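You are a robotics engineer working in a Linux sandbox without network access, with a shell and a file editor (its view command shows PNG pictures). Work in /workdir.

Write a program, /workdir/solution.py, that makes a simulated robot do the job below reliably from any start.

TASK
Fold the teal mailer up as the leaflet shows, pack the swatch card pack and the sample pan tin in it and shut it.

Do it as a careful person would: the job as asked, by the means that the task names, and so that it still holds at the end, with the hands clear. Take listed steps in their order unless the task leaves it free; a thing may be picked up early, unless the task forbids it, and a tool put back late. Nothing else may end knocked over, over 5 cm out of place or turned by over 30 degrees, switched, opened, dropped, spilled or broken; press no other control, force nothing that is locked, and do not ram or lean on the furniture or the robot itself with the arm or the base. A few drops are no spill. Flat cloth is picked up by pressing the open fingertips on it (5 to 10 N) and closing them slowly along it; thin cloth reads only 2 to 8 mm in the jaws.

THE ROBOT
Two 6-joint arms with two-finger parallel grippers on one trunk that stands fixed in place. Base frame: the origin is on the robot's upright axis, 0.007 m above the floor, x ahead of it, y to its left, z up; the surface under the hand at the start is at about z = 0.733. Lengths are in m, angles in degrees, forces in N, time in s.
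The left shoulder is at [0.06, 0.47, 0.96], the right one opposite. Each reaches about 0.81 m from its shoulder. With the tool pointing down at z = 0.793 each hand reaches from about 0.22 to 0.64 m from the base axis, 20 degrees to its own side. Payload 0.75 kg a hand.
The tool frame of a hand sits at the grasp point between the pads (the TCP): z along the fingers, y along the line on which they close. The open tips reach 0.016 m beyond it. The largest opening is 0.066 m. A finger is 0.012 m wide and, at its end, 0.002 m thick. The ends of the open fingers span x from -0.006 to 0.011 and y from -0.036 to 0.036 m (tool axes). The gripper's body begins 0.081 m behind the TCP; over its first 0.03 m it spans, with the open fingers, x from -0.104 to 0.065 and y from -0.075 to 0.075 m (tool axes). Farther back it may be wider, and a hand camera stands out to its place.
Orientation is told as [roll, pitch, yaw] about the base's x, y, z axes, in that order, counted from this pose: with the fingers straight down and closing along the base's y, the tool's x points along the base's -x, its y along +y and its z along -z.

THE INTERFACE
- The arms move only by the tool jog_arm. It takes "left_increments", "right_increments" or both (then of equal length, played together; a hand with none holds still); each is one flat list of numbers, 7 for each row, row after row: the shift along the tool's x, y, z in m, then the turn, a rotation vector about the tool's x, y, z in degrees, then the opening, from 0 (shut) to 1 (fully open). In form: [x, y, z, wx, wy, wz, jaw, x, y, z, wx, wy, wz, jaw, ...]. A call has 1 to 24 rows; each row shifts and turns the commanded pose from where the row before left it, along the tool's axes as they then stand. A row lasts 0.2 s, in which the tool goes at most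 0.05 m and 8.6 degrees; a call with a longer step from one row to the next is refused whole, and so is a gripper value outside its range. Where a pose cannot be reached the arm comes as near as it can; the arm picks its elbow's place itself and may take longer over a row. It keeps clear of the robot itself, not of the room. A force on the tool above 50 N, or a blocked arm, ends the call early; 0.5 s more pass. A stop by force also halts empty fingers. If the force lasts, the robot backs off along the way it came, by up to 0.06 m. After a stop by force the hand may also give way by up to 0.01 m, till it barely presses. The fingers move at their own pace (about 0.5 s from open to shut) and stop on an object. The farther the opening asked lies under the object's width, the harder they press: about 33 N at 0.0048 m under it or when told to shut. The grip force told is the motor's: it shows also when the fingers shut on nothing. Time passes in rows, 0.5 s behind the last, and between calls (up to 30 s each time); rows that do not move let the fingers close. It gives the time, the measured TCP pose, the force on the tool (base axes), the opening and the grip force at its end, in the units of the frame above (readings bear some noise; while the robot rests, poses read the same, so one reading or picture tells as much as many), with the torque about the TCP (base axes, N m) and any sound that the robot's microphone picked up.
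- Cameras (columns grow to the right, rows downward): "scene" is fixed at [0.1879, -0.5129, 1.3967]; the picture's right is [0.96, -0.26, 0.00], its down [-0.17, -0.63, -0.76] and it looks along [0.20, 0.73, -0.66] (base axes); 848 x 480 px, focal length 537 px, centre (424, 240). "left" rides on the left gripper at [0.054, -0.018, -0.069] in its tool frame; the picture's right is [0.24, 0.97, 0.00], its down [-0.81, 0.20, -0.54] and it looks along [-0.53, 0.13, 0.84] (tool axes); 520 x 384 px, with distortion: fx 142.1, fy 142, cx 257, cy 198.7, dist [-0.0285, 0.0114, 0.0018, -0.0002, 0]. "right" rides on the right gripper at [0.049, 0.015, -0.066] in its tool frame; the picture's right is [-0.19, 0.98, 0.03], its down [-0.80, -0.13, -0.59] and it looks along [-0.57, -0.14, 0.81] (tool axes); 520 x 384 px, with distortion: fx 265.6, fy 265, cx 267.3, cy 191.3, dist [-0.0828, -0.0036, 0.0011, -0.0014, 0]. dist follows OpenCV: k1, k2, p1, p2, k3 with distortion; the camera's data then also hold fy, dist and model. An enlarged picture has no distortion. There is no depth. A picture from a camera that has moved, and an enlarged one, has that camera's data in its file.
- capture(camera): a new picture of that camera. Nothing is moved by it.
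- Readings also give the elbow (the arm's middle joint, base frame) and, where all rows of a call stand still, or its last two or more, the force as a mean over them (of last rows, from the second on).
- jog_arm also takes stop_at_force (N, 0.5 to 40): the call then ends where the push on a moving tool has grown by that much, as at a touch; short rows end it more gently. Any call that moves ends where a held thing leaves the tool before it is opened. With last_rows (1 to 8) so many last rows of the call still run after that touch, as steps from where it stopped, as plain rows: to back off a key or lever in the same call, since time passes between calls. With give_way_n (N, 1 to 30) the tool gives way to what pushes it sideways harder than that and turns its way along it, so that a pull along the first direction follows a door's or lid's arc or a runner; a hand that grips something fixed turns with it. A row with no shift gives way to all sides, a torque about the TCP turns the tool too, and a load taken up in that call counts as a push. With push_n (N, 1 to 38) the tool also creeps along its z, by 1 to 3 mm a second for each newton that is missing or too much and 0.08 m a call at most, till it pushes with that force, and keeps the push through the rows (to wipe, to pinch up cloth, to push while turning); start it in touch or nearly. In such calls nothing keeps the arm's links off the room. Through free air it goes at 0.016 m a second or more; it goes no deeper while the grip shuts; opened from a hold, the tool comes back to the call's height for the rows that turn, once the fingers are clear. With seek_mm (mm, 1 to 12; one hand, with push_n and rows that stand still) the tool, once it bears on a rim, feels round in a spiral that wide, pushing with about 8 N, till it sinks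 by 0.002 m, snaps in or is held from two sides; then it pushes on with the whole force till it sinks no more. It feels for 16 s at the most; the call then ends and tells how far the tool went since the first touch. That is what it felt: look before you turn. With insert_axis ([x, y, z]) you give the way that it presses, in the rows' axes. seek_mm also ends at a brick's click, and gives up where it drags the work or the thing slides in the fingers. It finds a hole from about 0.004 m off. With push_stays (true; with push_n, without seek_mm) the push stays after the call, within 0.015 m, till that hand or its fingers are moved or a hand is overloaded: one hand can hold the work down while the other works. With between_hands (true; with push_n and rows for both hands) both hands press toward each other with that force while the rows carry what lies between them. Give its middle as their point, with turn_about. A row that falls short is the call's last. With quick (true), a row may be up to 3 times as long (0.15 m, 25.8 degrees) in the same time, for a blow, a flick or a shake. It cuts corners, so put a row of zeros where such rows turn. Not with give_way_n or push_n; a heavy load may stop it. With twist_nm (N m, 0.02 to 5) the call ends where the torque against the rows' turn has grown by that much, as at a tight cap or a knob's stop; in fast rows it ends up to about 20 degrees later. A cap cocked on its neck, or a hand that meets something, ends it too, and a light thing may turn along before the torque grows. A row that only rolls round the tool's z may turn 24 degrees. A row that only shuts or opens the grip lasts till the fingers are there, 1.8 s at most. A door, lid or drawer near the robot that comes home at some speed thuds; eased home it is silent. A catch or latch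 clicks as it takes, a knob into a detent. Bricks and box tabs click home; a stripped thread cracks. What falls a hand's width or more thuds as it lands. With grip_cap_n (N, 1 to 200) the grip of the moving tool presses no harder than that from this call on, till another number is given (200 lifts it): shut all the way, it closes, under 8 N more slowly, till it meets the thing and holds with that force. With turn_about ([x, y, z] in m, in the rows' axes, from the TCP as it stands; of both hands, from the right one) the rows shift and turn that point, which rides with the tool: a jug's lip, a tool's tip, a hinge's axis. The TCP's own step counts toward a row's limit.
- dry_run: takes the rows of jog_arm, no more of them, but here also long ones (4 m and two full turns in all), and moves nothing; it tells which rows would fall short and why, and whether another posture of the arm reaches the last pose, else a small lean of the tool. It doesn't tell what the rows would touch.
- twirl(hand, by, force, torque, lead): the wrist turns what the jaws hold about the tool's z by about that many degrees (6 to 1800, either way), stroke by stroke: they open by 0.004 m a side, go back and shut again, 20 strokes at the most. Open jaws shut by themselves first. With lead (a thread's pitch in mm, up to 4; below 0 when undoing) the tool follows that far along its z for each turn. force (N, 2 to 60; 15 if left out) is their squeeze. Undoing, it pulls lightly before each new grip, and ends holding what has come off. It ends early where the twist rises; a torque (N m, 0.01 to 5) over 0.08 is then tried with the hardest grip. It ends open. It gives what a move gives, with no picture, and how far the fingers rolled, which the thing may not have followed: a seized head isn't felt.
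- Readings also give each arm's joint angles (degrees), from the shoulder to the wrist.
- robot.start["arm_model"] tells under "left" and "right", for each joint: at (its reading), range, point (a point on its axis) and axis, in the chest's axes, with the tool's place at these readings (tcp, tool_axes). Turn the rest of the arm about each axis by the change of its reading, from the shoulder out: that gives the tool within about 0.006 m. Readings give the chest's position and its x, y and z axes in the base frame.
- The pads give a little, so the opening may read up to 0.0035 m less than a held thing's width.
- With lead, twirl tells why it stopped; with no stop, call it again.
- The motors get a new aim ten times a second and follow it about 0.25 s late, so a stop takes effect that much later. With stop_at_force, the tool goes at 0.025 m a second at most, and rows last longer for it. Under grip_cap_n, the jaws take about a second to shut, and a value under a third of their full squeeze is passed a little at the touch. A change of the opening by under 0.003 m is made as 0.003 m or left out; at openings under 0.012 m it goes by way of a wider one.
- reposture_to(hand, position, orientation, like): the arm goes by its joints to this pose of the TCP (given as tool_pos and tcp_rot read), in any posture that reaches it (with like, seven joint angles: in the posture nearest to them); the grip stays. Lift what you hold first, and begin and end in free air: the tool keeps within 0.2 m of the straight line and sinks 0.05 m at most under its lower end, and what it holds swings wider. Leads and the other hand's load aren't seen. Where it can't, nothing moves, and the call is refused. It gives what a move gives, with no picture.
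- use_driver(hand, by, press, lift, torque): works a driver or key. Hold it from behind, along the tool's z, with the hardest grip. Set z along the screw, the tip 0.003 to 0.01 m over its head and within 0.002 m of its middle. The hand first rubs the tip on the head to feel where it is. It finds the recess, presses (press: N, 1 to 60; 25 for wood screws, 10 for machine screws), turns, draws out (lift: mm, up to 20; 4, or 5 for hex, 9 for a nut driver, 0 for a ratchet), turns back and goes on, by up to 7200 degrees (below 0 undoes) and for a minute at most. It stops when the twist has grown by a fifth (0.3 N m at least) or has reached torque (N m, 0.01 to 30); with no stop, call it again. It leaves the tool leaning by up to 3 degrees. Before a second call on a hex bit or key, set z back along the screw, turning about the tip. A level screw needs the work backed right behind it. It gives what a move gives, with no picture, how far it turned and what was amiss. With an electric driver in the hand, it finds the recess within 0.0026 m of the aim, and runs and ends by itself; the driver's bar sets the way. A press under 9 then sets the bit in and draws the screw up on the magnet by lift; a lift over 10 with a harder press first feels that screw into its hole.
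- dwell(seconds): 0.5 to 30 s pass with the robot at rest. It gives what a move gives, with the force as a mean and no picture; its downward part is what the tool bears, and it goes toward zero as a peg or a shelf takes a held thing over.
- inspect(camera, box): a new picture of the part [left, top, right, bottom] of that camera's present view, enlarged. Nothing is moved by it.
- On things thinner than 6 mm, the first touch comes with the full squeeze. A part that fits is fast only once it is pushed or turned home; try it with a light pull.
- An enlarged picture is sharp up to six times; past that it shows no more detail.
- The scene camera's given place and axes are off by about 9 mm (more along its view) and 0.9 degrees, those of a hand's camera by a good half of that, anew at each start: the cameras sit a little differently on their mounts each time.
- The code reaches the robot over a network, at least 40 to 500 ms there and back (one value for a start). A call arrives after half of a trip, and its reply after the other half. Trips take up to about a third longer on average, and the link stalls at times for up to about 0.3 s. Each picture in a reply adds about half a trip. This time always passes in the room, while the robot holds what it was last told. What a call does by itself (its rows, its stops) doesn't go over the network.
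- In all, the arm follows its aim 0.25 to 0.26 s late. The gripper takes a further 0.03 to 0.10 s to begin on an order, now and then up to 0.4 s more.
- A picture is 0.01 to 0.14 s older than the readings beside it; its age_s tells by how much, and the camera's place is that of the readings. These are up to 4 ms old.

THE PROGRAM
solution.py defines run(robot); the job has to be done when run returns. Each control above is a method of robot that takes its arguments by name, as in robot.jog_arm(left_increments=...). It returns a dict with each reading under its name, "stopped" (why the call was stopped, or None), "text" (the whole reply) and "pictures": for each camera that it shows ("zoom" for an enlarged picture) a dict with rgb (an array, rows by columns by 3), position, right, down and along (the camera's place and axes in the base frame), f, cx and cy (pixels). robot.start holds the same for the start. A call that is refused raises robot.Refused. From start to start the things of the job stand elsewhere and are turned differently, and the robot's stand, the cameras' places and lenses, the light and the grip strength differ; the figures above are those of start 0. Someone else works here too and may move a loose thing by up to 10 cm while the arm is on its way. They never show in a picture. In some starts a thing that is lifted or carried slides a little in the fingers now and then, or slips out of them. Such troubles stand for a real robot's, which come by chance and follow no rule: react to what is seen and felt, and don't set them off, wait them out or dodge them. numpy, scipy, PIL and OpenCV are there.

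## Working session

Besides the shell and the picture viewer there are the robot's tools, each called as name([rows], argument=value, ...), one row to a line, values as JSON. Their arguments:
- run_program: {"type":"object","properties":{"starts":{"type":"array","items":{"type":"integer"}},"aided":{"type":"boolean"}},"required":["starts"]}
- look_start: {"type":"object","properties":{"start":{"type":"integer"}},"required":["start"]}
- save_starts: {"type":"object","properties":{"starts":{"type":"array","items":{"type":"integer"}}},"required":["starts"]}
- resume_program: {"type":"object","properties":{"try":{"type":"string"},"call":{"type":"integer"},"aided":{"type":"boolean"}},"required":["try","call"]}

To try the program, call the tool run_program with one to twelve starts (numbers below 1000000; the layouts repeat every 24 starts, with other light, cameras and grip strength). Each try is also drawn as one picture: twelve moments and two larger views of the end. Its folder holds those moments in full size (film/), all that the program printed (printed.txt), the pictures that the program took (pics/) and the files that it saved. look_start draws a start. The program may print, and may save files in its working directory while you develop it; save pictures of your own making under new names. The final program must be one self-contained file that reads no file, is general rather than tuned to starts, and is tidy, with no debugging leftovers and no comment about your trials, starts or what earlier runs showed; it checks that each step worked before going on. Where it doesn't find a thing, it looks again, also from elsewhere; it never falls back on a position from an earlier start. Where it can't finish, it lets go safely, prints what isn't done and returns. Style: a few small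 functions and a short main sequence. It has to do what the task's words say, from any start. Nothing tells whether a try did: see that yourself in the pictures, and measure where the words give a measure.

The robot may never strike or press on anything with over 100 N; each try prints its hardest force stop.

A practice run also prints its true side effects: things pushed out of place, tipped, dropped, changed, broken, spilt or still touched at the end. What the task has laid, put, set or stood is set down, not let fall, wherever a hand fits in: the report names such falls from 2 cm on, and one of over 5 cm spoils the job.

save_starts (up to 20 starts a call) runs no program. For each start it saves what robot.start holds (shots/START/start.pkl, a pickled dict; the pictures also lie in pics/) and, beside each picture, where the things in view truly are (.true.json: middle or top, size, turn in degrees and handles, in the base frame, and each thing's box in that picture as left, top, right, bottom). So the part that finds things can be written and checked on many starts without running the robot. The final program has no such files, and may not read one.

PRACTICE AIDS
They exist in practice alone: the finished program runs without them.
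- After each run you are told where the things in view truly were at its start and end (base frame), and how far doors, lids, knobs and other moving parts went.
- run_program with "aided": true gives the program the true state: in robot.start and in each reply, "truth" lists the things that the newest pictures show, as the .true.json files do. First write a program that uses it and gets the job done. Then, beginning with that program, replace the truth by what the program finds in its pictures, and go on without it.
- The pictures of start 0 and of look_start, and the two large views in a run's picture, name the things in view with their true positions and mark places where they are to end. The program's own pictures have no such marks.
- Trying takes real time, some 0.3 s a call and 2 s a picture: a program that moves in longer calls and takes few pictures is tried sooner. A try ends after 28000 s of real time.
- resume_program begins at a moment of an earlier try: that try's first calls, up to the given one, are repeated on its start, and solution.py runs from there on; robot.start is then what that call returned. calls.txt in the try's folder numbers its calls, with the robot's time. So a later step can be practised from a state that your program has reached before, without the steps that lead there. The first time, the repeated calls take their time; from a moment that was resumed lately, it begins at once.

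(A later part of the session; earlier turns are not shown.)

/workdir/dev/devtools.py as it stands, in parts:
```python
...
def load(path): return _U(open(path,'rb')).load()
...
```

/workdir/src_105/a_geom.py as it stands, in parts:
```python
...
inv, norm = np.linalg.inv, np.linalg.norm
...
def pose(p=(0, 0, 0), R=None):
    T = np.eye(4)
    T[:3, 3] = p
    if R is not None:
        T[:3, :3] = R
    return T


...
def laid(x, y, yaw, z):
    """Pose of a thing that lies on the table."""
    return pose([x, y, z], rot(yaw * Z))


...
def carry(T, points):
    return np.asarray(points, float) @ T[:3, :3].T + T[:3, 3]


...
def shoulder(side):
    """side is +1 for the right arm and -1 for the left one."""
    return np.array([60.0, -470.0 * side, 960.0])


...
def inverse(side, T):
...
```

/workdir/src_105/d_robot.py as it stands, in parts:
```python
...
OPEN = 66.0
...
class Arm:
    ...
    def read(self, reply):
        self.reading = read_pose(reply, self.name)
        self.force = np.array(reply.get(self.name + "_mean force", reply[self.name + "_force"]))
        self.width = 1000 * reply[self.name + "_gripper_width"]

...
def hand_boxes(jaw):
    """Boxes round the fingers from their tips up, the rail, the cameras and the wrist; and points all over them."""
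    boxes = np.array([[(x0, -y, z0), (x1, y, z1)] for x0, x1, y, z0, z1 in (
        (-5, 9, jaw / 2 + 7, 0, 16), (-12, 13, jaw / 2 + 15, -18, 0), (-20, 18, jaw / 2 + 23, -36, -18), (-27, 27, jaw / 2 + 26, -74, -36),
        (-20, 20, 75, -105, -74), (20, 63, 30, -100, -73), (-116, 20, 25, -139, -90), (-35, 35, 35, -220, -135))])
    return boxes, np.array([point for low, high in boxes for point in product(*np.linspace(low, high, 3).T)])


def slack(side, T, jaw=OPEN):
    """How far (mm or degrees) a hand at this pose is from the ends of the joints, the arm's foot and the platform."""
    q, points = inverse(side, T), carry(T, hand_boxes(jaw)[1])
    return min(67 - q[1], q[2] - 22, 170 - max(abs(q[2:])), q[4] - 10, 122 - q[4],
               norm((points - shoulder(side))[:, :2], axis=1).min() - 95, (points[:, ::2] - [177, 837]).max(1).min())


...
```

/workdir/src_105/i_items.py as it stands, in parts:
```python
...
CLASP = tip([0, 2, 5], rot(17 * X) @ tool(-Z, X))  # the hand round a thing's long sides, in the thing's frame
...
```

View /tmp/ends.png

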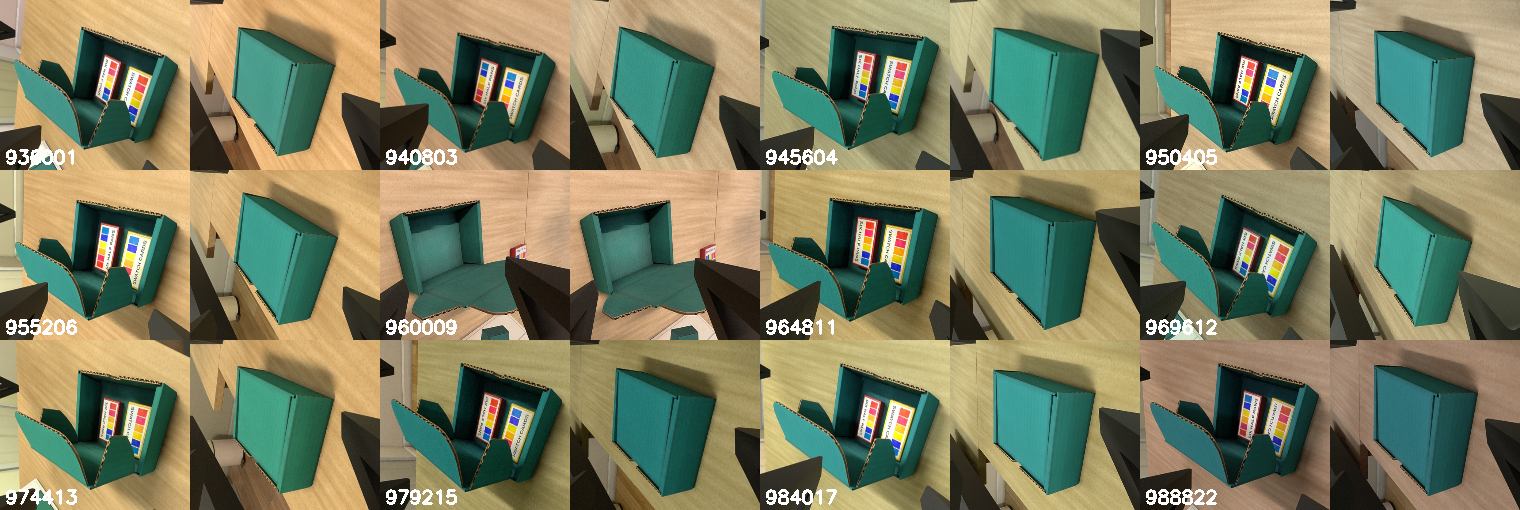

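```bash
cd /workdir && cat src/d_robot.py && cat src/m_main.py
```

```text
# ---------------------------------------------------------------- moving the arms

OPEN = 66.0
TABLE = 742  # a first guess at the table's height, which the survey then measures
SAG = 3.3 * Z  # of an arm that was told to stay where it is
ERROR_SPREAD = np.array([1.5, 1, 1, 3, 2, 3, 2, 2, 2, 0.4, 0.4, 0.4, 5, 5, 5, 1, 1, 1])


def lead(q, way):
    """How far the soft joints must be commanded beyond q against their weight and friction."""
    fore = FOREARM * sin(q[1] + q[2]) + 70 * sin(q[1] + q[2] + q[4])
    reach = fore + UPPER_ARM[0] * cos(q[1]) + UPPER_ARM[2] * sin(q[1])
    friction = np.array([0.15, 0.57 + 0.00124 * reach, 0.47, 0.14, 0.23, 0.14])
    return friction * way - [0, 0.0027 * reach - 0.62, 0.0008 * fore, 0, 0.2, 0]


class Trouble(Exception):
    """A step can't be done."""


class Arm:
    """One arm: what it was told, where it should be, and how its readings differ from the truth."""

    def __init__(self, name, side, start):
        self.name, self.side = name, side
        self.error = np.zeros(18)  # joint offsets, the foot's pose, the camera's pose
        self.way = np.zeros(6)  # which way each joint last turned
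        self.jaw = 1000 * start[name + "_gripper_width"]
        self.read(start)
        self.aim = self.reading
        self.lens = View(start["pictures"][name])
        self.mount = inv(self.reading) @ self.lens.told
        self.command = pose(self.reading[:3, 3] + SAG, DOWN)

    def read(self, reply):
        self.reading = read_pose(reply, self.name)
        self.force = np.array(reply.get(self.name + "_mean force", reply[self.name + "_force"]))
        self.width = 1000 * reply[self.name + "_gripper_width"]

    def foot(self, error):
        return pose(shoulder(self.side)) @ nudge(error[6:12]) @ pose(-shoulder(self.side))

    def true_pose(self, reading, error):
        return self.foot(error) @ forward(self.side, inverse(self.side, reading) + error[:6])

    def camera_pose(self, view, error):
        return self.true_pose(view.reading, error) @ inv(view.reading) @ view.told @ nudge(error[12:])

    def now(self):
        return self.true_pose(self.reading, self.error)

    def lag(self):
        return norm((self.now() - self.aim)[:3, 3])

    def joints(self, T):
        return inverse(self.side, inv(self.foot(self.error)) @ T) - self.error[:6]

    def row(self, T, jaw):
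        """The row that takes the tool to the true pose T, leading each joint by its friction."""
        q = self.joints(T)
        self.way = np.clip(self.way + (q - self.joints(self.aim)) / 0.1, -1, 1)
        step = inv(self.command) @ forward(self.side, q + lead(q, self.way))
        step = blend(np.eye(4), step, 1 / max(1, norm(step[:3, 3]) / 49, norm(rotvec(step[:3, :3])) / 8.5))
        self.command, self.aim, self.jaw = self.command @ step, T, jaw
        return [float(v) for v in (*step[:3, 3] / 1000, *rotvec(step[:3, :3]), np.clip(jaw / OPEN, 0, 1))]

    def restart(self):
        self.command, self.aim, self.way = pose(SAG) @ self.reading, self.now(), np.zeros(6)

    def trim(self, gain):
        """Takes up a part of what the hand, in free air, is off its aim."""
        now = self.now()
        turn = rot(gain * rotvec(now[:3, :3] @ self.aim[:3, :3].T))
        self.command = pose((self.command + gain * (now - self.aim))[:3, 3], turn @ self.command[:3, :3])


class Rig:
    """Both arms and the cameras."""

    def __init__(self, robot):
        self.robot = robot
        self.arms = {1: Arm("right", 1, robot.start), -1: Arm("left", -1, robot.start)}
        self.scene_error = np.zeros(6)
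        self.clicked = False

    def play(self, paths, **options):
        """Runs side -> [(pose, jaw), ...], one entry a row."""
        count, first = max(map(len, paths.values())), 0
        while first < count:
            rows = {self.arms[s].name + "_increments":
                    [v for k in range(first, min(count, first + 24)) for v in self.arms[s].row(*path[min(k, len(path) - 1)])]
                    for s, path in paths.items()}
            self.reply = self.robot.jog_arm(**rows, **options)
            self.clicked |= "click" in self.reply["text"]
            for arm in self.arms.values():
                arm.read(self.reply)
            stop = self.reply["stopped"] or "out of reach" in self.reply["text"] and "a pose was out of reach"
            if stop:
                paths = {s: paths.get(s, [(arm.aim, arm.jaw)]) for s, arm in self.arms.items()}
                for arm in self.arms.values():
                    arm.restart()
                if "left the tool" not in stop:
                    raise Trouble(stop)
            first += int(re.search(r"row (\d+)", stop)[1]) if stop else 24

    def move(self, goals, jaws=None, step=18.0, turn=5.0, **options):
        """Takes hands through side -> pose or list of poses, in step with each other."""
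        jaws = jaws or {}
        goals = {**{s: self.arms[s].aim for s in jaws}, **goals}
        routes = {s: [self.arms[s].aim, *np.reshape(g, (-1, 4, 4))] for s, g in goals.items()}
        paths = {s: [] for s in routes}
        for k in range(1, max(map(len, routes.values()))):
            legs = {s: (r[min(k - 1, len(r) - 1)], r[min(k, len(r) - 1)]) for s, r in routes.items()}
            count = 1 + int(max(max(norm((B - A)[:3, 3]) / step, norm(rotvec(A[:3, :3].T @ B[:3, :3])) / turn)
                                for A, B in legs.values()))
            for s, (A, B) in legs.items():
                paths[s] += [(blend(A, B, (i + 1) / count), jaws.get(s, self.arms[s].jaw)) for i in range(count)]
        return self.play(paths, **options)

    def travel(self, side, goal, jaw, via=None):
        """Takes a hand through free air by its joints, so that it can turn far without meeting their ends.

        It does most of its rolling at the pose via."""
        arm = self.arms[side]
        stops = [arm.joints(arm.aim), arm.joints(goal)]
        if via is not None:
            middle = arm.joints(via)
            stops[1:1] = [np.r_[middle[:5], np.clip(q[5] + (q[3] - middle[3]) * cos((q[4] + middle[4]) / 2), -165, 165)] for q in stops]
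        steps = np.vstack([np.linspace(a, b, 2 + int(abs(b - a).max() / 4))[1:] for a, b in zip(stops, stops[1:])])
        self.move({side: [arm.true_pose(forward(side, q), arm.error) for q in steps] + [goal] * 2}, {side: jaw}, step=25, turn=6.5)
        arm.trim(0.6)

    def settle(self, side, goal, within=1.3):
        """Goes to a pose in free air, and comes at it anew while the soft joints fall short of it."""
        arm = self.arms[side]
        self.move({side: [goal] * 2})
        for gain in (0.8, 0.6, 0.5, 0.4):
            if arm.lag() < within:
                break
            arm.trim(gain)
            short = arm.true_pose(forward(side, arm.joints(goal) - np.copysign(0.25, arm.way)), arm.error)
            self.move({side: [short, short, blend(short, goal, 0.5), goal, goal]})

    def touch(self, side, goal, depth=0.0):
        """Lowers the hand to goal and up to 12 mm on, till it sinks no more; leaves it aimed depth mm under that touch."""
        arm = self.arms[side]
        self.move({side: goal}, step=4)
        for _ in range(6):
            before = arm.now()[2, 3]
            self.move({side: pose(-2 * Z) @ arm.aim})
            if before - arm.now()[2, 3] < 0.4 and (arm.now() - arm.aim)[2, 3] > 3 and arm.force[2] > 6:
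                break
        touched = arm.now()
        self.move({side: pose((touched[2, 3] - depth - arm.aim[2, 3]) * Z) @ arm.aim})
        return touched

    def withdraw(self, side):
        """Lets go of what a hand pinches, draws it back and parks it."""
        arm = self.arms[side]
        with suppress(Trouble):
            self.move({side: [arm.now()] * 3}, {side: min(arm.width + 20, OPEN) if arm.width > 1 else 0}, grip_cap_n=200)
            if arm.aim[2, 3] < 930:
                self.move({side: pose(40 * Z) @ arm.aim @ pose(-60 * Z)}, step=10)
        self.travel(side, parked(side), OPEN)

    def look(self, side, points=()):
        """A picture from a hand's camera, enlarged to these points if any are given."""
        arm = self.arms[side]
        uv, seen = arm.lens.pixels(carry(inv(arm.now() @ arm.mount @ nudge(arm.error[12:])), np.reshape(points, (-1, 3))))
        if not seen.any():
            view = arm.lens = View(self.robot.capture(camera=arm.name)["pictures"][arm.name])
        else:
            box = [int(v) for v in (*np.maximum(uv[seen].min(0) - 12, 0), *np.minimum(uv[seen].max(0) + 12, arm.lens.size))]
            view = View(self.robot.inspect(camera=arm.name, box=box)["pictures"]["zoom"])
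        view.side, view.reading = side, arm.reading
        view.pose = arm.camera_pose(view, arm.error)
        return view

    def look_from_scene(self):
        view = View(self.robot.capture(camera="scene")["pictures"]["scene"])
        view.side, view.pose = 0, view.told @ nudge(self.scene_error)
        return view

    def overview(self, table, sides, offset):
        """Pictures of the whole table from the scene camera and from raised hands, offset mm farther apart."""
        for s in sides:
            self.travel(s, parked(s), OPEN)
        views = [self.look_from_scene()]
        for pitch in (-20, 2, 25):
            self.move({s: [pose([330, -s * (230 + offset), table + 300], rot(pitch * Y) @ DOWN)] * 3 for s in sides}, step=25)
            views += [self.look(s) for s in sides]
        self.move({s: parked(s) for s in sides}, step=25)
        return views

    def calibrate(self, sightings, blank):
        """Fits the errors of arms and cameras to [(view, pose of the blank in it, covariance)]; gives the blank's pose."""
        floor = np.diag([0.4, 0.4, 0.4, 0.1, 0.1, 0.1]) ** 2
        weights = [np.linalg.cholesky(inv(cov + floor * abs(view.side))).T for view, _, cov in sightings]
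        spread = np.r_[100, 100, 15, 20, 9, 9, 15, 0.9, 0.9, 0.9, ERROR_SPREAD, ERROR_SPREAD]

        def unpack(v):
            return blank @ nudge([*v[:3], 0, 0, v[3]]), v[4:10], {1: v[10:28], -1: v[28:]}

        def misfit(v):
            placed, scene_error, errors = unpack(v)
            parts = [v / spread]
            for (view, seen, _), weight in zip(sightings, weights):
                s = view.side
                camera = self.arms[s].camera_pose(view, errors[s]) if s else view.told @ nudge(scene_error)
                off = seen @ inv(placed) @ camera
                parts.append(weight @ np.r_[off[:3, 3], rotvec(off[:3, :3])])
            return np.concatenate(parts)

        first = np.r_[np.zeros(4), self.scene_error, self.arms[1].error, self.arms[-1].error]
        result = least_squares(misfit, first, x_scale=spread, loss="soft_l1", f_scale=3, max_nfev=15)
        placed, self.scene_error, errors = unpack(result.x)
        for s, arm in self.arms.items():
            q = arm.joints(arm.aim)
            arm.error = errors[s]
            arm.aim = arm.true_pose(forward(s, q), arm.error)
        return placed


def tool(z, y):
    """Orientation with the fingers along z, closing along y as nearly as may be."""
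    x = unit(np.cross(y, z))
    return np.c_[x, np.cross(unit(z), x), unit(z)]


@cache
def hand_boxes(jaw):
    """Boxes round the fingers from their tips up, the rail, the cameras and the wrist; and points all over them."""
    boxes = np.array([[(x0, -y, z0), (x1, y, z1)] for x0, x1, y, z0, z1 in (
        (-5, 9, jaw / 2 + 7, 0, 16), (-12, 13, jaw / 2 + 15, -18, 0), (-20, 18, jaw / 2 + 23, -36, -18), (-27, 27, jaw / 2 + 26, -74, -36),
        (-20, 20, 75, -105, -74), (20, 63, 30, -100, -73), (-116, 20, 25, -139, -90), (-35, 35, 35, -220, -135))])
    return boxes, np.array([point for low, high in boxes for point in product(*np.linspace(low, high, 3).T)])


def slack(side, T, jaw=OPEN):
    """How far (mm or degrees) a hand at this pose is from the ends of the joints, the arm's foot and the platform."""
    q, points = inverse(side, T), carry(T, hand_boxes(jaw)[1])
    return min(67 - q[1], q[2] - 22, 170 - max(abs(q[2:])), q[4] - 10, 122 - q[4],
               norm((points - shoulder(side))[:, :2], axis=1).min() - 95, (points[:, ::2] - [177, 837]).max(1).min())


def parked(side):
    return pose([300, -400 * side, 1010], DOWN)


def in_reach(side, T):
    """The pose, drawn toward the hand's parking place as far as its arm needs."""
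    way = (parked(side) - T)[:3, 3] * [1, 1, 0]
    return max((pose(u * way) @ T for u in np.arange(0, 0.8, 0.03)), key=lambda T: min(slack(side, T), 2))


def survey(rig):
    """Finds the flat blank and calibrates both arms and the cameras on it."""
    def sight(view, doubt):
        fit = fit_blank(view, blank, doubt)
        return [(view, *fit)] if fit else []

    views = [View(picture) for picture in rig.robot.start["pictures"].values()]
    for offset in (0, 80, None):
        blank = search_mailer(views, {}, product(range(260, 570, 40), range(-320, 330, 40), range(0, 360, 15)), TABLE)
        sightings = []
        for s in (1, -1):
            rig.travel(-s, parked(-s), OPEN)
            middle = carry(blank, [0, 40, 0])
            spot = np.array([np.clip(middle[0], 340, 420), -s * max(-s * middle[1], -30), middle[2]])
            for dx, dy, height, roll, pitch, yaw in ((0, 60, 190, 0, 0, 0), (30, 40, 120, 40, 0, 0), (0, 0, 100, 15, -25, 40),
                                                     (-30, 0, 90, 35, 0, 90), (40, 80, 110, -10, 15, 130), (50, 20, 100, 10, 20, 50)):
                R = rot(s * roll * X) @ rot(pitch * Y) @ rot(s * yaw * Z) @ DOWN
                rig.travel(s, in_reach(s, pose(spot + [dx, -s * dy, 0] - height * R[:, 2], R)), OPEN)
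                sightings += sight(rig.look(s), 10)
            rig.travel(s, parked(s), OPEN)
            blank = rig.calibrate(sightings, blank)
        if all(sum(view.side == s for view, *_ in sightings) > 3 for s in (1, -1)):
            return rig.calibrate(sightings + sight(rig.look_from_scene(), 3), blank)
        if offset is None:
            raise Trouble("the flat mailer wasn't found")
        views = rig.overview(TABLE, (1, -1), offset)


# ---------------------------------------------------------------- the job

def fold_walls(job):
    work(job, (hold_flat, 1), (start_wall, -1, "back"))
    work(job, (hold_flat, 1), (start_wall, -1, "front"), (overbend_wall, -1, "front"), (overbend_wall, -1, "back"))


def fold_sides(job):
    work(job, (hold_front, 1), (fold_ear, -1, "back"), (fold_ear, -1, "front"))
    work(job, (hold_front, -1), (fold_ear, 1, "back"), (fold_ear, 1, "front"), (stand_back_wall, 1), (raise_side, 1), (roll_side, 1))
    work(job, (hold_front, 1), (raise_side, -1), (roll_side, -1))


def pack(job):
    work(job, None, (pack_items,))


def crease_lid(job):
    work(job, (hold_front, -1), (fold_tuck,), (fold_wing, 1))
    work(job, (hold_middle, 1), (fold_wing, -1))


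def shut(job):
    """Shuts the lid, till it is seen to stay down."""
    for _ in range(3):
        work(job, (hold_lid, 1), (tuck_in, 1), (press_lid, 1))
        job.wait(10)
        job.look(1, {}, {"lid": 80, "tuck": 97}, behind=True)
        if job.angles["lid"] > 87:
            return
    raise Trouble("the lid doesn't stay shut")


STAGES = [fold_walls, fold_sides, pack, crease_lid, shut]


def run(robot):
    job, undone = Job(Rig(robot), np.eye(4)), list(STAGES)
    try:
        job.frame = survey(job.rig)
        while undone:
            undone[0](job)
            del undone[0]
    except (Trouble, robot.Refused, ValueError) as trouble:
        print("Stopped: %s. Not done: %s." % (trouble, ", ".join(stage.__name__.replace("_", " ") for stage in undone)))
    with suppress(Trouble, robot.Refused):
        free_hands(job)
```

```bash
cd /workdir && ls runs/106_start960009 | head; tail -130 runs/106_start960009/calls.txt | cut -c1-200; cat runs/106_start960009/printed.txt
```

```text
calls.txt
film
film.png
pics
printed.txt
solution.py
557 1733.2 s jog_arm
558 1734.5 s jog_arm
559 1734.7 s capture
560 1737.2 s jog_arm
561 1737.4 s capture
562 1737.6 s capture
563 1739.8 s jog_arm
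564 1740.0 s capture
565 1740.2 s capture
566 1742.3 s jog_arm
567 1742.5 s capture
568 1742.8 s capture
569 1744.9 s jog_arm
570 1752.9 s jog_arm
571 1755.3 s jog_arm
572 1755.5 s inspect
573 1778.5 s jog_arm
574 1779.8 s jog_arm
575 1780.0 s capture
576 1782.5 s jog_arm
577 1782.7 s capture
578 1783.0 s capture
579 1785.1 s jog_arm
580 1785.4 s capture
581 1785.7 s capture
582 1787.8 s jog_arm
583 1788.0 s capture
584 1788.2 s capture
585 1790.4 s jog_arm
586 1798.3 s jog_arm
587 1800.8 s jog_arm
588 1801.0 s inspect
589 1805.4 s jog_arm
590 1810.9 s jog_arm
591 1812.6 s jog_arm
592 1813.8 s jog_arm
593 1814.0 s capture
594 1816.2 s jog_arm
595 1817.5 s jog_arm
596 1820.2 s jog_arm
597 1824.8 s jog_arm
598 1826.1 s jog_arm
599 1827.4 s jog_arm
600 1828.6 s jog_arm
601 1829.9 s jog_arm
602 1830.0 s capture
603 1832.7 s jog_arm
604 1832.8 s capture
605 1833.0 s capture
606 1835.2 s jog_arm
607 1835.4 s capture
608 1835.6 s capture
609 1837.8 s jog_arm
610 1837.9 s capture
611 1838.2 s capture
612 1840.3 s jog_arm
613 1848.1 s jog_arm
614 1850.5 s jog_arm
615 1850.7 s inspect
616 1873.4 s jog_arm
617 1874.7 s jog_arm
618 1874.8 s capture
619 1877.4 s jog_arm
620 1877.6 s capture
621 1877.8 s capture
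622 1880.0 s jog_arm
623 1880.1 s capture
624 1880.3 s capture
625 1882.5 s jog_arm
626 1882.7 s capture
627 1882.9 s capture
628 1885.1 s jog_arm
629 1892.7 s jog_arm
630 1895.2 s jog_arm
631 1895.4 s inspect
632 1899.7 s jog_arm
633 1905.2 s jog_arm
634 1906.9 s jog_arm
635 1908.2 s jog_arm
636 1909.8 s jog_arm
637 1910.0 s capture
638 1912.2 s jog_arm
639 1913.4 s jog_arm
640 1916.1 s jog_arm
641 1920.8 s jog_arm
642 1922.0 s jog_arm
643 1923.3 s jog_arm
644 1924.5 s jog_arm
645 1925.8 s jog_arm
646 1926.0 s capture
647 1928.5 s jog_arm
648 1928.7 s capture
649 1929.0 s capture
650 1931.2 s jog_arm
651 1931.3 s capture
652 1931.6 s capture
653 1933.8 s jog_arm
654 1933.9 s capture
655 1934.1 s capture
656 1936.3 s jog_arm
657 1944.0 s jog_arm
658 1946.5 s jog_arm
659 1946.6 s inspect
660 1968.5 s jog_arm
661 1969.8 s jog_arm
662 1970.0 s capture
663 1972.5 s jog_arm
664 1972.7 s capture
665 1972.9 s capture
666 1975.1 s jog_arm
667 1975.2 s capture
668 1975.5 s capture
669 1977.7 s jog_arm
670 1977.8 s capture
671 1978.1 s capture
672 1980.2 s jog_arm
673 1987.8 s jog_arm
674 1990.3 s jog_arm
675 1990.4 s inspect
676 1994.8 s jog_arm
677 2000.3 s jog_arm
678 2002.0 s jog_arm
679 2003.3 s jog_arm
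680 2003.5 s capture
681 2005.4 s jog_arm
682 2006.3 s jog_arm
683 2011.8 s jog_arm
684 2012.8 s jog_arm
685 2014.1 s jog_arm
686 2015.3 s jog_arm
Stopped: a pose was out of reach. Not done: pack, crease lid, shut.
```

```bash
cd /workdir && cat dev/env.py dev/t_push.py; cat dev/at.py; cat src/a_geom.py | sed -n 1,140p
```

```text
import glob
for _f in sorted(glob.glob('/workdir/src/[a-y]_*.py'))+['/workdir/dev/devtools.py','/workdir/dev/coll.py']: exec(compile(open(_f).read(),_f,'exec'))
B0=pose([385,0,742],rot(-90*Z))
def at(p,R,tip=(2.6,0,16),B=B0): return B@pose(p,R)@pose(-np.array(tip,float))
exec(open('/workdir/dev/env.py').read())
import json,glob,time
src=open('src/i_items.py').read(); a=src.index('def push'); b=src.index('    rig.travel(s, pose(30 * Z) @ first')
exec(src[a:b]+'    return _,first,last\n')
class J: pass
seen=set()
for f in sorted(glob.glob('shots/*/**/*scene*.true.json',recursive=True),key=lambda f:int(f.split('/')[1])):
    d=json.load(open(f)); d=d['things'] if isinstance(d,dict) else d
    for t in d:
        if 'pack' in t['name'] or 'tin' in t['name']:
            l,w,h=1000*np.array(t['size']); c=1000*np.array(t['centre'])
            it=J(); it.pose=pose(c-h/2*Z,rot((t['yaw']-90)*Z)); it.length=l
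            job=J(); job.rig=None; job.frame=laid(385,0,-90,it.pose[2,3]); job.angles=OPEN_BOX
            sp=best_clasp(it.pose,cloud(laid(385,3000,0,0),{}))[0]
            if sp<3:
                t0=time.time(); r,A,B=push(job,it)
                print(f.split('/')[1],t['name'][:6],c.round(),round(t['yaw']),np.round([l,w,h]),round(sp),'| %.1f'%r,carry(A,[2.6,0,16]).round(),(B-A)[:2,3].round(),'tilt %.0f'%np.degrees(np.arccos(-A[2,2])),'%.1fs'%(time.time()-t0))
import cv2,glob,sys,numpy as np
# at.py RUN START call call ... : the pictures taken at those calls
d=f'runs/{sys.argv[1]}_start{sys.argv[2]}'
calls=[int(l.split()[0]) for l in open(d+'/calls.txt') if l.split()[3] in('capture','inspect')]
pics=sorted(glob.glob(d+'/pics/*.png'),key=lambda p:int(p.split('/')[-1].split('_')[0]))[-len(calls):]
ims=[]
for n in map(int,sys.argv[3:]):
    im=cv2.resize(cv2.imread(pics[calls.index(n)]),(400,290)); cv2.putText(im,str(n),(5,283),0,.6,(255,255,255),2); ims.append(im)
ims+=[0*ims[0]]*(-len(ims)%4)
cv2.imwrite('/tmp/at.png',np.vstack([np.hstack(ims[i:i+4]) for i in range(0,len(ims),4)]))
"""Folds the teal mailer, packs the card pack and the tin in it and shuts it.

The arms and cameras are first calibrated on the flat blank, which is then slid to where both hands reach it.
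One hand holds the mailer while the other bends a crease, farther than it is to stay, since card springs back.
After each fold a jointed model of the mailer is fitted to a picture; a fold that hasn't taken is done again.
"""
import re
from collections import namedtuple
from contextlib import suppress
from functools import cache
from itertools import product, takewhile

import cv2
import numpy as np
from scipy.optimize import least_squares
from scipy.spatial.transform import Rotation

# ---------------------------------------------------------------- geometry (mm and degrees throughout)

X, Y, Z = np.eye(3)
DOWN = np.diag([-1.0, 1.0, -1.0])
inv, norm = np.linalg.inv, np.linalg.norm


def unit(v):
    return np.asarray(v, float) / max(norm(v), 1e-12)


def cos(deg):
    return np.cos(np.radians(deg))


def sin(deg):
    return np.sin(np.radians(deg))


def atan2(y, x):
    return np.degrees(np.arctan2(y, x))


def wrap(deg, period=360):
    return (deg + period / 2) % period - period / 2


def rot(vector):
    """Rotation matrix of a rotation vector."""
    return cv2.Rodrigues(np.radians(np.asarray(vector, float)))[0]


def rotvec(R):
    return np.degrees(Rotation.from_matrix(R).as_rotvec())


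def pose(p=(0, 0, 0), R=None):
    T = np.eye(4)
    T[:3, 3] = p
    if R is not None:
        T[:3, :3] = R
    return T


def nudge(six):
    """Pose of a shift and a rotation vector."""
    return pose(six[:3], rot(six[3:6]))


def laid(x, y, yaw, z):
    """Pose of a thing that lies on the table."""
    return pose([x, y, z], rot(yaw * Z))


def place_of(T):
    return np.array([*T[:2, 3], atan2(T[1, 0], T[0, 0])])


def carry(T, points):
    return np.asarray(points, float) @ T[:3, :3].T + T[:3, 3]


def blend(A, B, s):
    return pose(A[:3, 3] + s * (B[:3, 3] - A[:3, 3]), A[:3, :3] @ rot(s * rotvec(A[:3, :3].T @ B[:3, :3])))


# ---------------------------------------------------------------- the arms' kinematics

UPPER_ARM, FOREARM, WRIST_TO_TCP = np.array([59.55, 0, 300]), 300.0, 199.7
FLANGE = np.array([[0, 0, 1.0], [0, 1, 0], [-1, 0, 0]])


def shoulder(side):
    """side is +1 for the right arm and -1 for the left one."""
    return np.array([60.0, -470.0 * side, 960.0])


def forward(side, q):
    R = rot(side * q[0] * Z) @ rot(q[1] * Y)
    elbow = shoulder(side) + R @ UPPER_ARM
    R = R @ rot((q[2] - 90) * Y)
    wrist = elbow + R[:, 0] * FOREARM
    R = R @ rot(side * q[3] * X) @ rot(q[4] * Y) @ rot(side * q[5] * X)
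    return pose(wrist + R[:, 0] * WRIST_TO_TCP, R @ FLANGE)


def inverse(side, T):
    d = T[:3, 3] - T[:3, 2] * WRIST_TO_TCP - shoulder(side)
    upper = norm(UPPER_ARM)
    span = min(norm(d), upper + FOREARM - 1e-3)
    at_shoulder, at_wrist = (np.degrees(np.arccos((a * a + span * span - b * b) / (2 * a * span)))
                             for a, b in ((upper, FOREARM), (FOREARM, upper)))
    heading, rise = atan2(d[1], d[0]), atan2(d[2], norm(d[:2]))
    pitch, dip = 90 - rise - at_shoulder - atan2(UPPER_ARM[0], UPPER_ARM[2]), at_wrist - rise
    R = (rot(heading * Z) @ rot(dip * Y)).T @ T[:3, :3] @ FLANGE.T
    return np.array([side * heading, pitch, dip + 90 - pitch, side * atan2(R[1, 0], -R[2, 0]),
                     atan2(norm(R[1:, 0]), R[0, 0]), side * atan2(R[0, 1], R[0, 2])])


def read_pose(reply, name):
    R = Rotation.from_euler("xyz", reply[name + "_tcp_rot"], degrees=True).as_matrix()
    return pose(1000 * np.array(reply[name + "_tool_pos"]), R @ DOWN)
```

```bash
cd /workdir && cat src/k_place.py src/l_holds.py
```

```text
# ---------------------------------------------------------------- making room and bringing the mailer to hand

WORKPLACE = (378, -20, -91), (388, 8, -89)  # between these x, y and yaw both hands reach all of the mailer
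PIVOT = pose([0, 45, 0])
OPEN_BOX = {name: 90 for name in PANELS if name not in ("lid", "tuck", ("wing", 1), ("wing", -1))}
LOW_HANDS = np.vstack([plane_grid(np.arange(*xs, 6), np.arange(*ys, 6), 0).reshape(-1, 3) for xs, ys in (
    ((-276, 128), (-140, 152)), ((-345, 346), (-36, 25)))])  # where they pass low while folding
HANDY = (abs(TABLE_GRID[..., 0] - 450) < 170) & (abs(norm(abs(TABLE_GRID[..., :2]) - shoulder(-1)[:2], axis=2) - 420) < 160)


def route(start, middle, goal):
    """Poses that shift the mailer's pivot to a spot, turn it there and shift it on to its goal."""
    first, last = place_of(start @ PIVOT), place_of(goal @ PIVOT)
    last[2] = first[2] + wrap(last[2] - first[2])
    keys = np.array([first, [*middle, first[2]], [*middle, last[2]], last])
    steps = [v for a, b in zip(keys, keys[1:]) for v in np.linspace(a, b, int(norm((b - a) / [10, 10, 3]) + 0.9), endpoint=False)]
    return np.array([laid(*v, start[2, 3]) for v in steps + [last]]) @ inv(PIVOT)


def plan(job, top):
    """The mailer's way to the place of work, as far as the leaflet allows; that place; and [(thing, spot)] to move first."""
    def weigh(place, path):
        swept = np.vstack([carry(T, rim) for T in path])
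        away = distance_to(np.vstack([swept, carry(place, LOW_HANDS)]))
        cost = len(path) + 8 * max(16 - leaflet[cells(swept)].min(), 0) + 8 * max(70 - inland[cells((path @ PIVOT)[:, :3, 3])].min(), 0)
        moves = []
        for item, other in (job.items, job.items[::-1]):
            if away[cells(carry(item.pose, 1.2 * item.length * LABEL))].min() < 8 or hemmed(item, place):
                spots = TABLE_GRID[HANDY & (away > 60) & (inland > 48) & (distance_to(other.pose[None, :3, 3]) > 110)]
                spots = spots[spots[:, 1] * item.pose[1, 3] > 0]  # for the hand that takes it
                efforts = norm(spots[:, :2] - item.pose[:2, 3], axis=1) / 10 + np.maximum(80 - inland[cells(spots)], 0) / 3
                cost += 15 + efforts.min(initial=1000)
                moves += [(item, spots[efforts.argmin()])] if len(spots) else []
        return cost, path, place, moves

    def hemmed(item, place):
        return best_clasp(item.pose, cloud(place, OPEN_BOX))[0] < 4 < best_clasp(item.pose, cloud(place, {}))[0]

    inland, leaflet = distance_to(~top), distance_to(~top & (TABLE_GRID[..., 0] > 520))
    rim = cloud(np.eye(4), job.angles)
    rim, options = rim[rim[:, 2] < 30], []
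    for y in {np.clip(job.frame[1, 3], -20, 20), -15, 15}:
        place = laid(385 if inland[cells(np.array([330, y]))] > 45 else 398, y, -90, job.frame[2, 3])
        goal = max((pose(-back * X) @ place for back in range(0, 86, 5)), key=lambda T: min(leaflet[cells(carry(T, rim))].min(), 16))
        middles = [*product(range(310, 421, 22), range(-160, 161, 40)), *((T @ PIVOT)[:2, 3] for T in (job.frame, goal))]
        options += [weigh(place, route(job.frame, middle, goal)) for middle in middles]
    return min(options, key=lambda option: option[0])[1:]


def move_aside(job, item, spot, place):
    if s := pick(job, item):
        options = [laid(*spot[:2], yaw, job.frame[2, 3]) @ CLASP for yaw in range(0, 360, 15)]
        T = max(options, key=lambda T: room(s, T, cloud(place, OPEN_BOX)))
        job.rig.travel(s, pose(42 * Z) @ T, 0)
        if holds_item(job, s):
            set_down(job, s, T, pose(60 * Z) @ T)


def probe(job, s, T):
    """Presses the shut fingertips down at a pose on the mailer. Gives the height at which they stop."""
    job.rig.move({s: job.frame @ pose(14 * Z) @ T}, {s: 0})
    job.rig.settle(s, job.frame @ pose(7 * Z) @ T)
    job.rig.move({s: [job.frame @ pose(-1.5 * Z) @ T] * 2}, step=2)
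    return job.hand(s)[2, 3]


def enter_slot(job, s, T):
    """Feels about a pose on the mailer till the shut fingertips sink into the slot there. Gives their pose in it, or None."""
    beside = probe(job, s, pose(-8 * X) @ T)
    if any(probe(job, s, pose(dx * X) @ T) < beside - 1.5 for dx in (0.3, -1.2, 1.8, 0.3, -2.7, 3.3, -4.2, 4.8)):
        return pose((beside - 3.6 - T[2, 3]) * Z) @ T


def near(A, B, mm, degrees):
    return (abs(place_of(inv(A) @ B)) < [mm, mm, degrees]).all()


def reached(s, held, frames):
    return list(takewhile(lambda frame: slack(s, frame @ held) > 0, frames))


def slide(job, s, T, frames):
    """Takes the mailer through poses by the fingertips in its slot, making up for their play as the pictures show it."""
    rig, held = job.rig, T
    for part in (*np.array_split(frames, 1 + len(frames) // 8), *[frames[-1:]] * 6):
        if not (part := reached(s, held, part)) or near(job.frame, frames[-1], 3, 1.2):
            break
        rig.move({s: [frame @ held for frame in part]}, step=6, turn=3, stop_at_force=30)
        job.frame = track_mailer([rig.look_from_scene(), rig.look(s)], part[-1], job.angles)
        held = inv(job.frame) @ rig.arms[s].aim
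        if norm((held - T)[:3, 3]) > 16:
            return
    rig.move({s: job.frame @ T}, step=3, turn=3)


def drag(job, path):
    """Slides the mailer along a path by a slot of its base, as far as one arm reaches."""
    rig = job.rig
    slots = [(s, tip([76.75 * x, 0, -0.5], tool(-Z, e * X))) for s, x, e in product((1, -1), repeat=3)]
    s, T = max(slots, key=lambda slot: len(reached(*slot, path)) + min(slack(slot[0], frame @ slot[1]) for frame in path) / 1000)
    if not (frames := reached(s, T, path)):
        raise Trouble("the mailer lies out of reach")
    rig.travel(s, in_reach(s, job.frame @ pose(120 * Z) @ T), OPEN, parked(s))
    if job.locate(rig.look(s)) and norm((job.frame - path[0])[:2, 3]) < 15:
        if (held := enter_slot(job, s, T)) is not None:
            with suppress(Trouble):  # the fingertips may jam on the table
                slide(job, s, held, frames)
        job.shift(s, 60 * Z, step=6)


def set_out(job):
    """Brings the mailer to where both hands can work on it, with the things to pack out of the way."""
    for attempt in range(14):
        views = look_for_items(job)
        covered = (panel_at(carry(inv(job.frame), TABLE_GRID)) > 0) | (distance_to(np.array([item.pose[:3, 3] for item in job.items])) < 40)
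        path, place, moves = plan(job, table_top(views, job.frame[2, 3], covered))
        if moves:
            move_aside(job, *moves[0], place)
        elif not near(path[-1], job.frame, 8 + attempt / 2, 2.5 + attempt / 5):
            drag(job, path)
        else:
            return
    raise Trouble("the mailer couldn't be brought within reach of both hands")


# ---------------------------------------------------------------- holding the mailer for the other hand

def hold_flat(job, s):
    """Holds the mailer down by a flat side panel."""
    T = tip([128, 0, CARD], lean(42, 0, 90))
    let_go(job)
    if job.angles["back"] < 60:
        set_out(job)
    job.holder, job.way_out = s, [pose(3 * Z) @ T, pose(50 * Z) @ T]
    job.press(s, T, 10, 60)
    job.look(-s)
    return norm((job.hand(s) - T)[:3, 3]) < 15


def hold_front(job, s, x=22, slant=38, height=42, entry=88):
    """Pinches the front wall, sets it upright, draws the mailer back if it has strayed and presses it down."""
    def at(angle, up):
        return panel_poses({"front": angle})["front"] @ tip([x, -51.5 - up, CARD / 2], tool([-sin(slant), cos(slant), 0], Z))

    let_go(job)
    job.look(s)
    out = pose(52 * (cos(entry) - cos(job.angles["front"])) * Y)
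    way = [at(entry, height + 6)] + [pose(offset) @ at(entry, 77) for offset in ([0, 0, 0], [45, -18, 12], [115, -20, 25])]
    job.travel(s, way[-1], 56)
    job.go(s, [way[2], out @ way[1]])
    job.holder, job.way_out = s, [at(88, height), *way]
    job.go(s, [out @ way[0], at(88, height)])
    job.settle(s, at(88, height))
    job.grip(s, 0)
    job.frame = laid(*np.clip(place_of(job.frame), *WORKPLACE), job.frame[2, 3])
    job.go(s, [at(88, height), at(88, height - 6)], step=5)
    job.look(-s, {"front": 88})
    return norm((job.hand(s) - at(88, height))[:3, 3]) < 8


def hold_middle(job, s):
    """Pinches the front wall in between the wings."""
    return hold_front(job, s, 10, 8, 36, 76)


def hold_lid(job, s):
    """Pushes the lid half down by the root of its tuck flap, and spreads the fingers over both."""
    job.travel(s, ASIDE, OPEN)
    job.look(-s)
    lid, tuck = min(job.angles["lid"], AJAR), min(job.angles["tuck"], 70)
    T, jaw = straddle(lid, tuck, 16)
    job.travel(s, pose([150, 0, 35]) @ T, jaw)
    job.go(s, [pose(30 * Z) @ T, pose(5 * Z) @ T])
    job.holder, job.way_out = s, [pose(offset) @ straddle(AJAR, 75)[0] for offset in (70 * Z, [150, 0, 70])]
    job.follow(s, [straddle(turn, tuck + 10, 16, -1) for turn in sweep(lid, AJAR)], step=3)
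    job.follow(s, [straddle(AJAR, 75, gap=-1)], step=2)
    if lid < AJAR:
        job.look(-s, {"lid": AJAR, "tuck": 73})
    if job.angles["lid"] > 40:
        return True
    for side in (s, -s):  # a wing has come down on a side wall
        work(job, (hold_middle, side), (fold_wing, -side, 158))
    return False


def let_go(job):
    if s := job.holder:
        job.holder = 0
        job.go(s, job.way_out[0])
        job.grip(s, max(50, job.rig.arms[s].jaw))
        job.go(s, job.way_out[1:])
        job.travel(s, ASIDE, OPEN)


def free_hands(job):
    """Puts back a thing that is being carried and takes both hands off the mailer."""
    for s in (1, -1):
        if holds_item(job, s):
            job.shift(s, max(85 - job.hand(s)[2, 3], 0) * Z, step=8)
            job.rig.travel(s, pose(60 * Z) @ job.origin, 0)
            set_down(job, s, job.origin, pose(60 * Z) @ job.origin)
        if s != job.holder:
            job.rig.withdraw(s)
    let_go(job)


def work(job, hold, *steps):
    """Does steps under a hold, if any; each is (function, arguments...). After a mishap it frees the hands, looks and goes on."""
    steps = list(steps)
    for attempt in range(4):
        try:
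            if attempt:
                free_hands(job)
                job.look_round()
                job.look(-hold[1] if hold else 1, unsure=True)
            if hold:
                insist(job, *hold)
            while steps:
                insist(job, *steps[0])
                del steps[0]
            return let_go(job)
        except Trouble:
            if attempt == 3:
                raise
```

```bash
cd /workdir && python dev/at.py 106 960009 575 580 588 593 602 631 637 680 && cat > /tmp/t9.py <<'E'
exec(open('/workdir/dev/env.py').read())
for x,y in ((209,-367),(230,-368),(250,-369),(260,-369),(270,-369),(295,-369)):
  place=laid(x,y,87-90,740)
  for s in (1,):
    for turn in (0,180):
        T=place@laid(0,0,turn,0)@CLASP
        for z in (0,35,70):
            TT=pose(z*Z)@T
            q=inverse(s,TT); points=carry(TT,hand_boxes(OPEN)[1])
            print(x,turn,z,q.round(1),'foot %.0f'%(norm((points - shoulder(s))[:, :2], axis=1).min() - 95),'plat %.0f'%(points[:, ::2] - [177, 837]).max(1).min(),'slack %.1f'%slack(s,TT))
E
python /tmp/t9.py; python - <<'E'
import pickle,glob
d=pickle.load(open(sorted(glob.glob('/workdir/shots/*/start.pkl'))[0],'rb'))
for j in d['arm_model']['right'].items() if isinstance(d['arm_model']['right'],dict) else []: print(j)
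E
```

```text
209 0 0 [ 15.2   9.  162.3  78.9  16.4  30.5] foot -7 plat -29 slack -29.4
209 0 35 [ 15.2  -4.1 162.   45.3  23.   66.1] foot -7 plat -25 slack -25.5
209 0 70 [ 15.2 -15.5 160.1  30.1  33.7  83.2] foot -7 plat -11 slack -11.0
209 180 0 [ 47.5  14.4 147.5 -20.   33.  -21.3] foot 36 plat -27 slack -27.4
209 180 35 [ 47.5   5.7 147.2 -16.3  41.5 -25.9] foot 36 plat -23 slack -23.3
209 180 70 [ 47.5  -2.2 145.9 -13.9  50.5 -29.2] foot 36 plat -11 slack -11.0
230 0 0 [ 13.   10.2 158.4  68.7  17.6  38.9] foot 10 plat -13 slack -12.5
230 0 35 [ 13.   -1.3 158.1  42.9  24.4  66.5] foot 10 plat -8 slack -8.1
230 0 70 [ 13.  -11.5 156.4  30.1  34.1  81. ] foot 10 plat 4 slack 3.9
230 180 0 [ 43.7  15.6 144.6 -21.   34.1 -24.4] foot 51 plat -13 slack -12.5
230 180 35 [ 43.7   7.4 144.4 -17.4  42.1 -29. ] foot 51 plat -5 slack -5.1
230 180 70 [ 43.7  -0.1 143.1 -15.1  50.5 -32.3] foot 51 plat 4 slack 3.9
250 0 0 [ 11.4  11.6 154.6  60.9  18.9  45.5] foot 28 plat -4 slack -4.3
250 0 35 [ 11.4   1.3 154.3  40.7  25.8  67.3] foot 28 plat 12 slack 11.6
250 0 70 [ 11.4  -8.  152.7  29.9  34.7  79.7] foot 28 plat 15 slack 15.4
250 180 0 [ 40.4  16.9 141.7 -21.6  35.2 -27.4] foot 66 plat -1 slack -0.8
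250 180 35 [ 40.4   9.1 141.4 -18.2  42.8 -31.7] foot 66 plat 14 slack 13.6
250 180 70 [ 40.4   2.  140.2 -15.9  50.7 -35.1] foot 66 plat 17 slack 16.7
260 0 0 [ 10.8  12.4 152.6  57.6  19.7  48.4] foot 37 plat 5 slack 5.5
260 0 35 [ 10.8   2.5 152.3  39.6  26.5  67.9] foot 37 plat 21 slack 16.5
260 0 70 [ 10.8  -6.3 150.8  29.7  35.   79.4] foot 37 plat 22 slack 19.2
260 180 0 [ 39.   17.6 140.1 -21.8  35.9 -28.8] foot 74 plat 9 slack 8.5
260 180 35 [ 39.   10.  139.8 -18.5  43.2 -33. ] foot 74 plat 22 slack 22.5
260 180 70 [ 39.    3.2 138.6 -16.3  50.9 -36.3] foot 74 plat 26 slack 26.3
270 0 0 [ 10.3  13.2 150.6  54.6  20.4  51.1] foot 46 plat 15 slack 10.4
270 0 35 [ 10.3   3.8 150.4  38.6  27.2  68.5] foot 46 plat 22 slack 17.2
270 0 70 [ 10.3  -4.7 148.9  29.4  35.4  79.2] foot 46 plat 32 slack 21.1
270 180 0 [ 37.6  18.3 138.4 -21.9  36.6 -30.2] foot 81 plat 19 slack 18.5
270 180 35 [ 37.6  11.  138.2 -18.8  43.6 -34.3] foot 81 plat 22 slack 22.5
270 180 70 [ 37.6   4.3 137.  -16.6  51.1 -37.5] foot 81 plat 35 slack 33.0
295 0 0 [  9.2  15.2 145.6  48.2  22.5  56.8] foot 70 plat 40 slack 12.5
295 0 35 [  9.2   6.8 145.4  36.1  29.   70.2] foot 70 plat 40 slack 19.0
295 0 70 [  9.2  -0.8 144.1  28.7  36.6  79. ] foot 70 plat 56 slack 25.9
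295 180 0 [ 34.6  20.2 134.1 -21.9  38.3 -33.6] foot 101 plat 44 slack 28.3
295 180 35 [ 34.6  13.4 133.9 -19.2  44.9 -37.3] foot 101 plat 44 slack 34.9
295 180 70 [ 34.6   7.2 132.8 -17.1  51.9 -40.4] foot 101 plat 57 slack 37.2
('at', [62.9, 33.42, 0.0, 43.51, 0.07, 103.98, 62.8])
('range', [[-175.0, 175.0], [-104.0, 70.0], [0.0, 0.0], [2.0, 178.0], [-175.0, 175.0], [-105.0, 126.0], [-175.0, 175.0]])
('point', [[0.06, -0.47, -0.048], [0.06, -0.47, 0.0], [0.06, -0.47, 0.0], [0.1579, -0.2786, 0.2176], [0.2466, -0.1052, 0.2628], [0.291, -0.0185, 0.2854], [0.2901, -0.0199, 0.1807]])
('axis', [[0.0, 0.0, 1.0], [-0.8902, 0.4555, 0.0], [0.0, 0.0, 0.0], [-0.8902, 0.4555, 0.0], [0.4437, 0.8672, 0.2261], [-0.8904, 0.4552, 0.0013], [-0.0084, -0.0136, -0.9999]])
('slides', [False, False, False, False, False, False, False])
('tcp', [0.2894, -0.0212, 0.0857])
('tool_axes', [[-1.0, -0.0012, 0.0076], [-0.0013, 0.9999, -0.0136], [-0.0076, -0.0136, -0.9999]])
```

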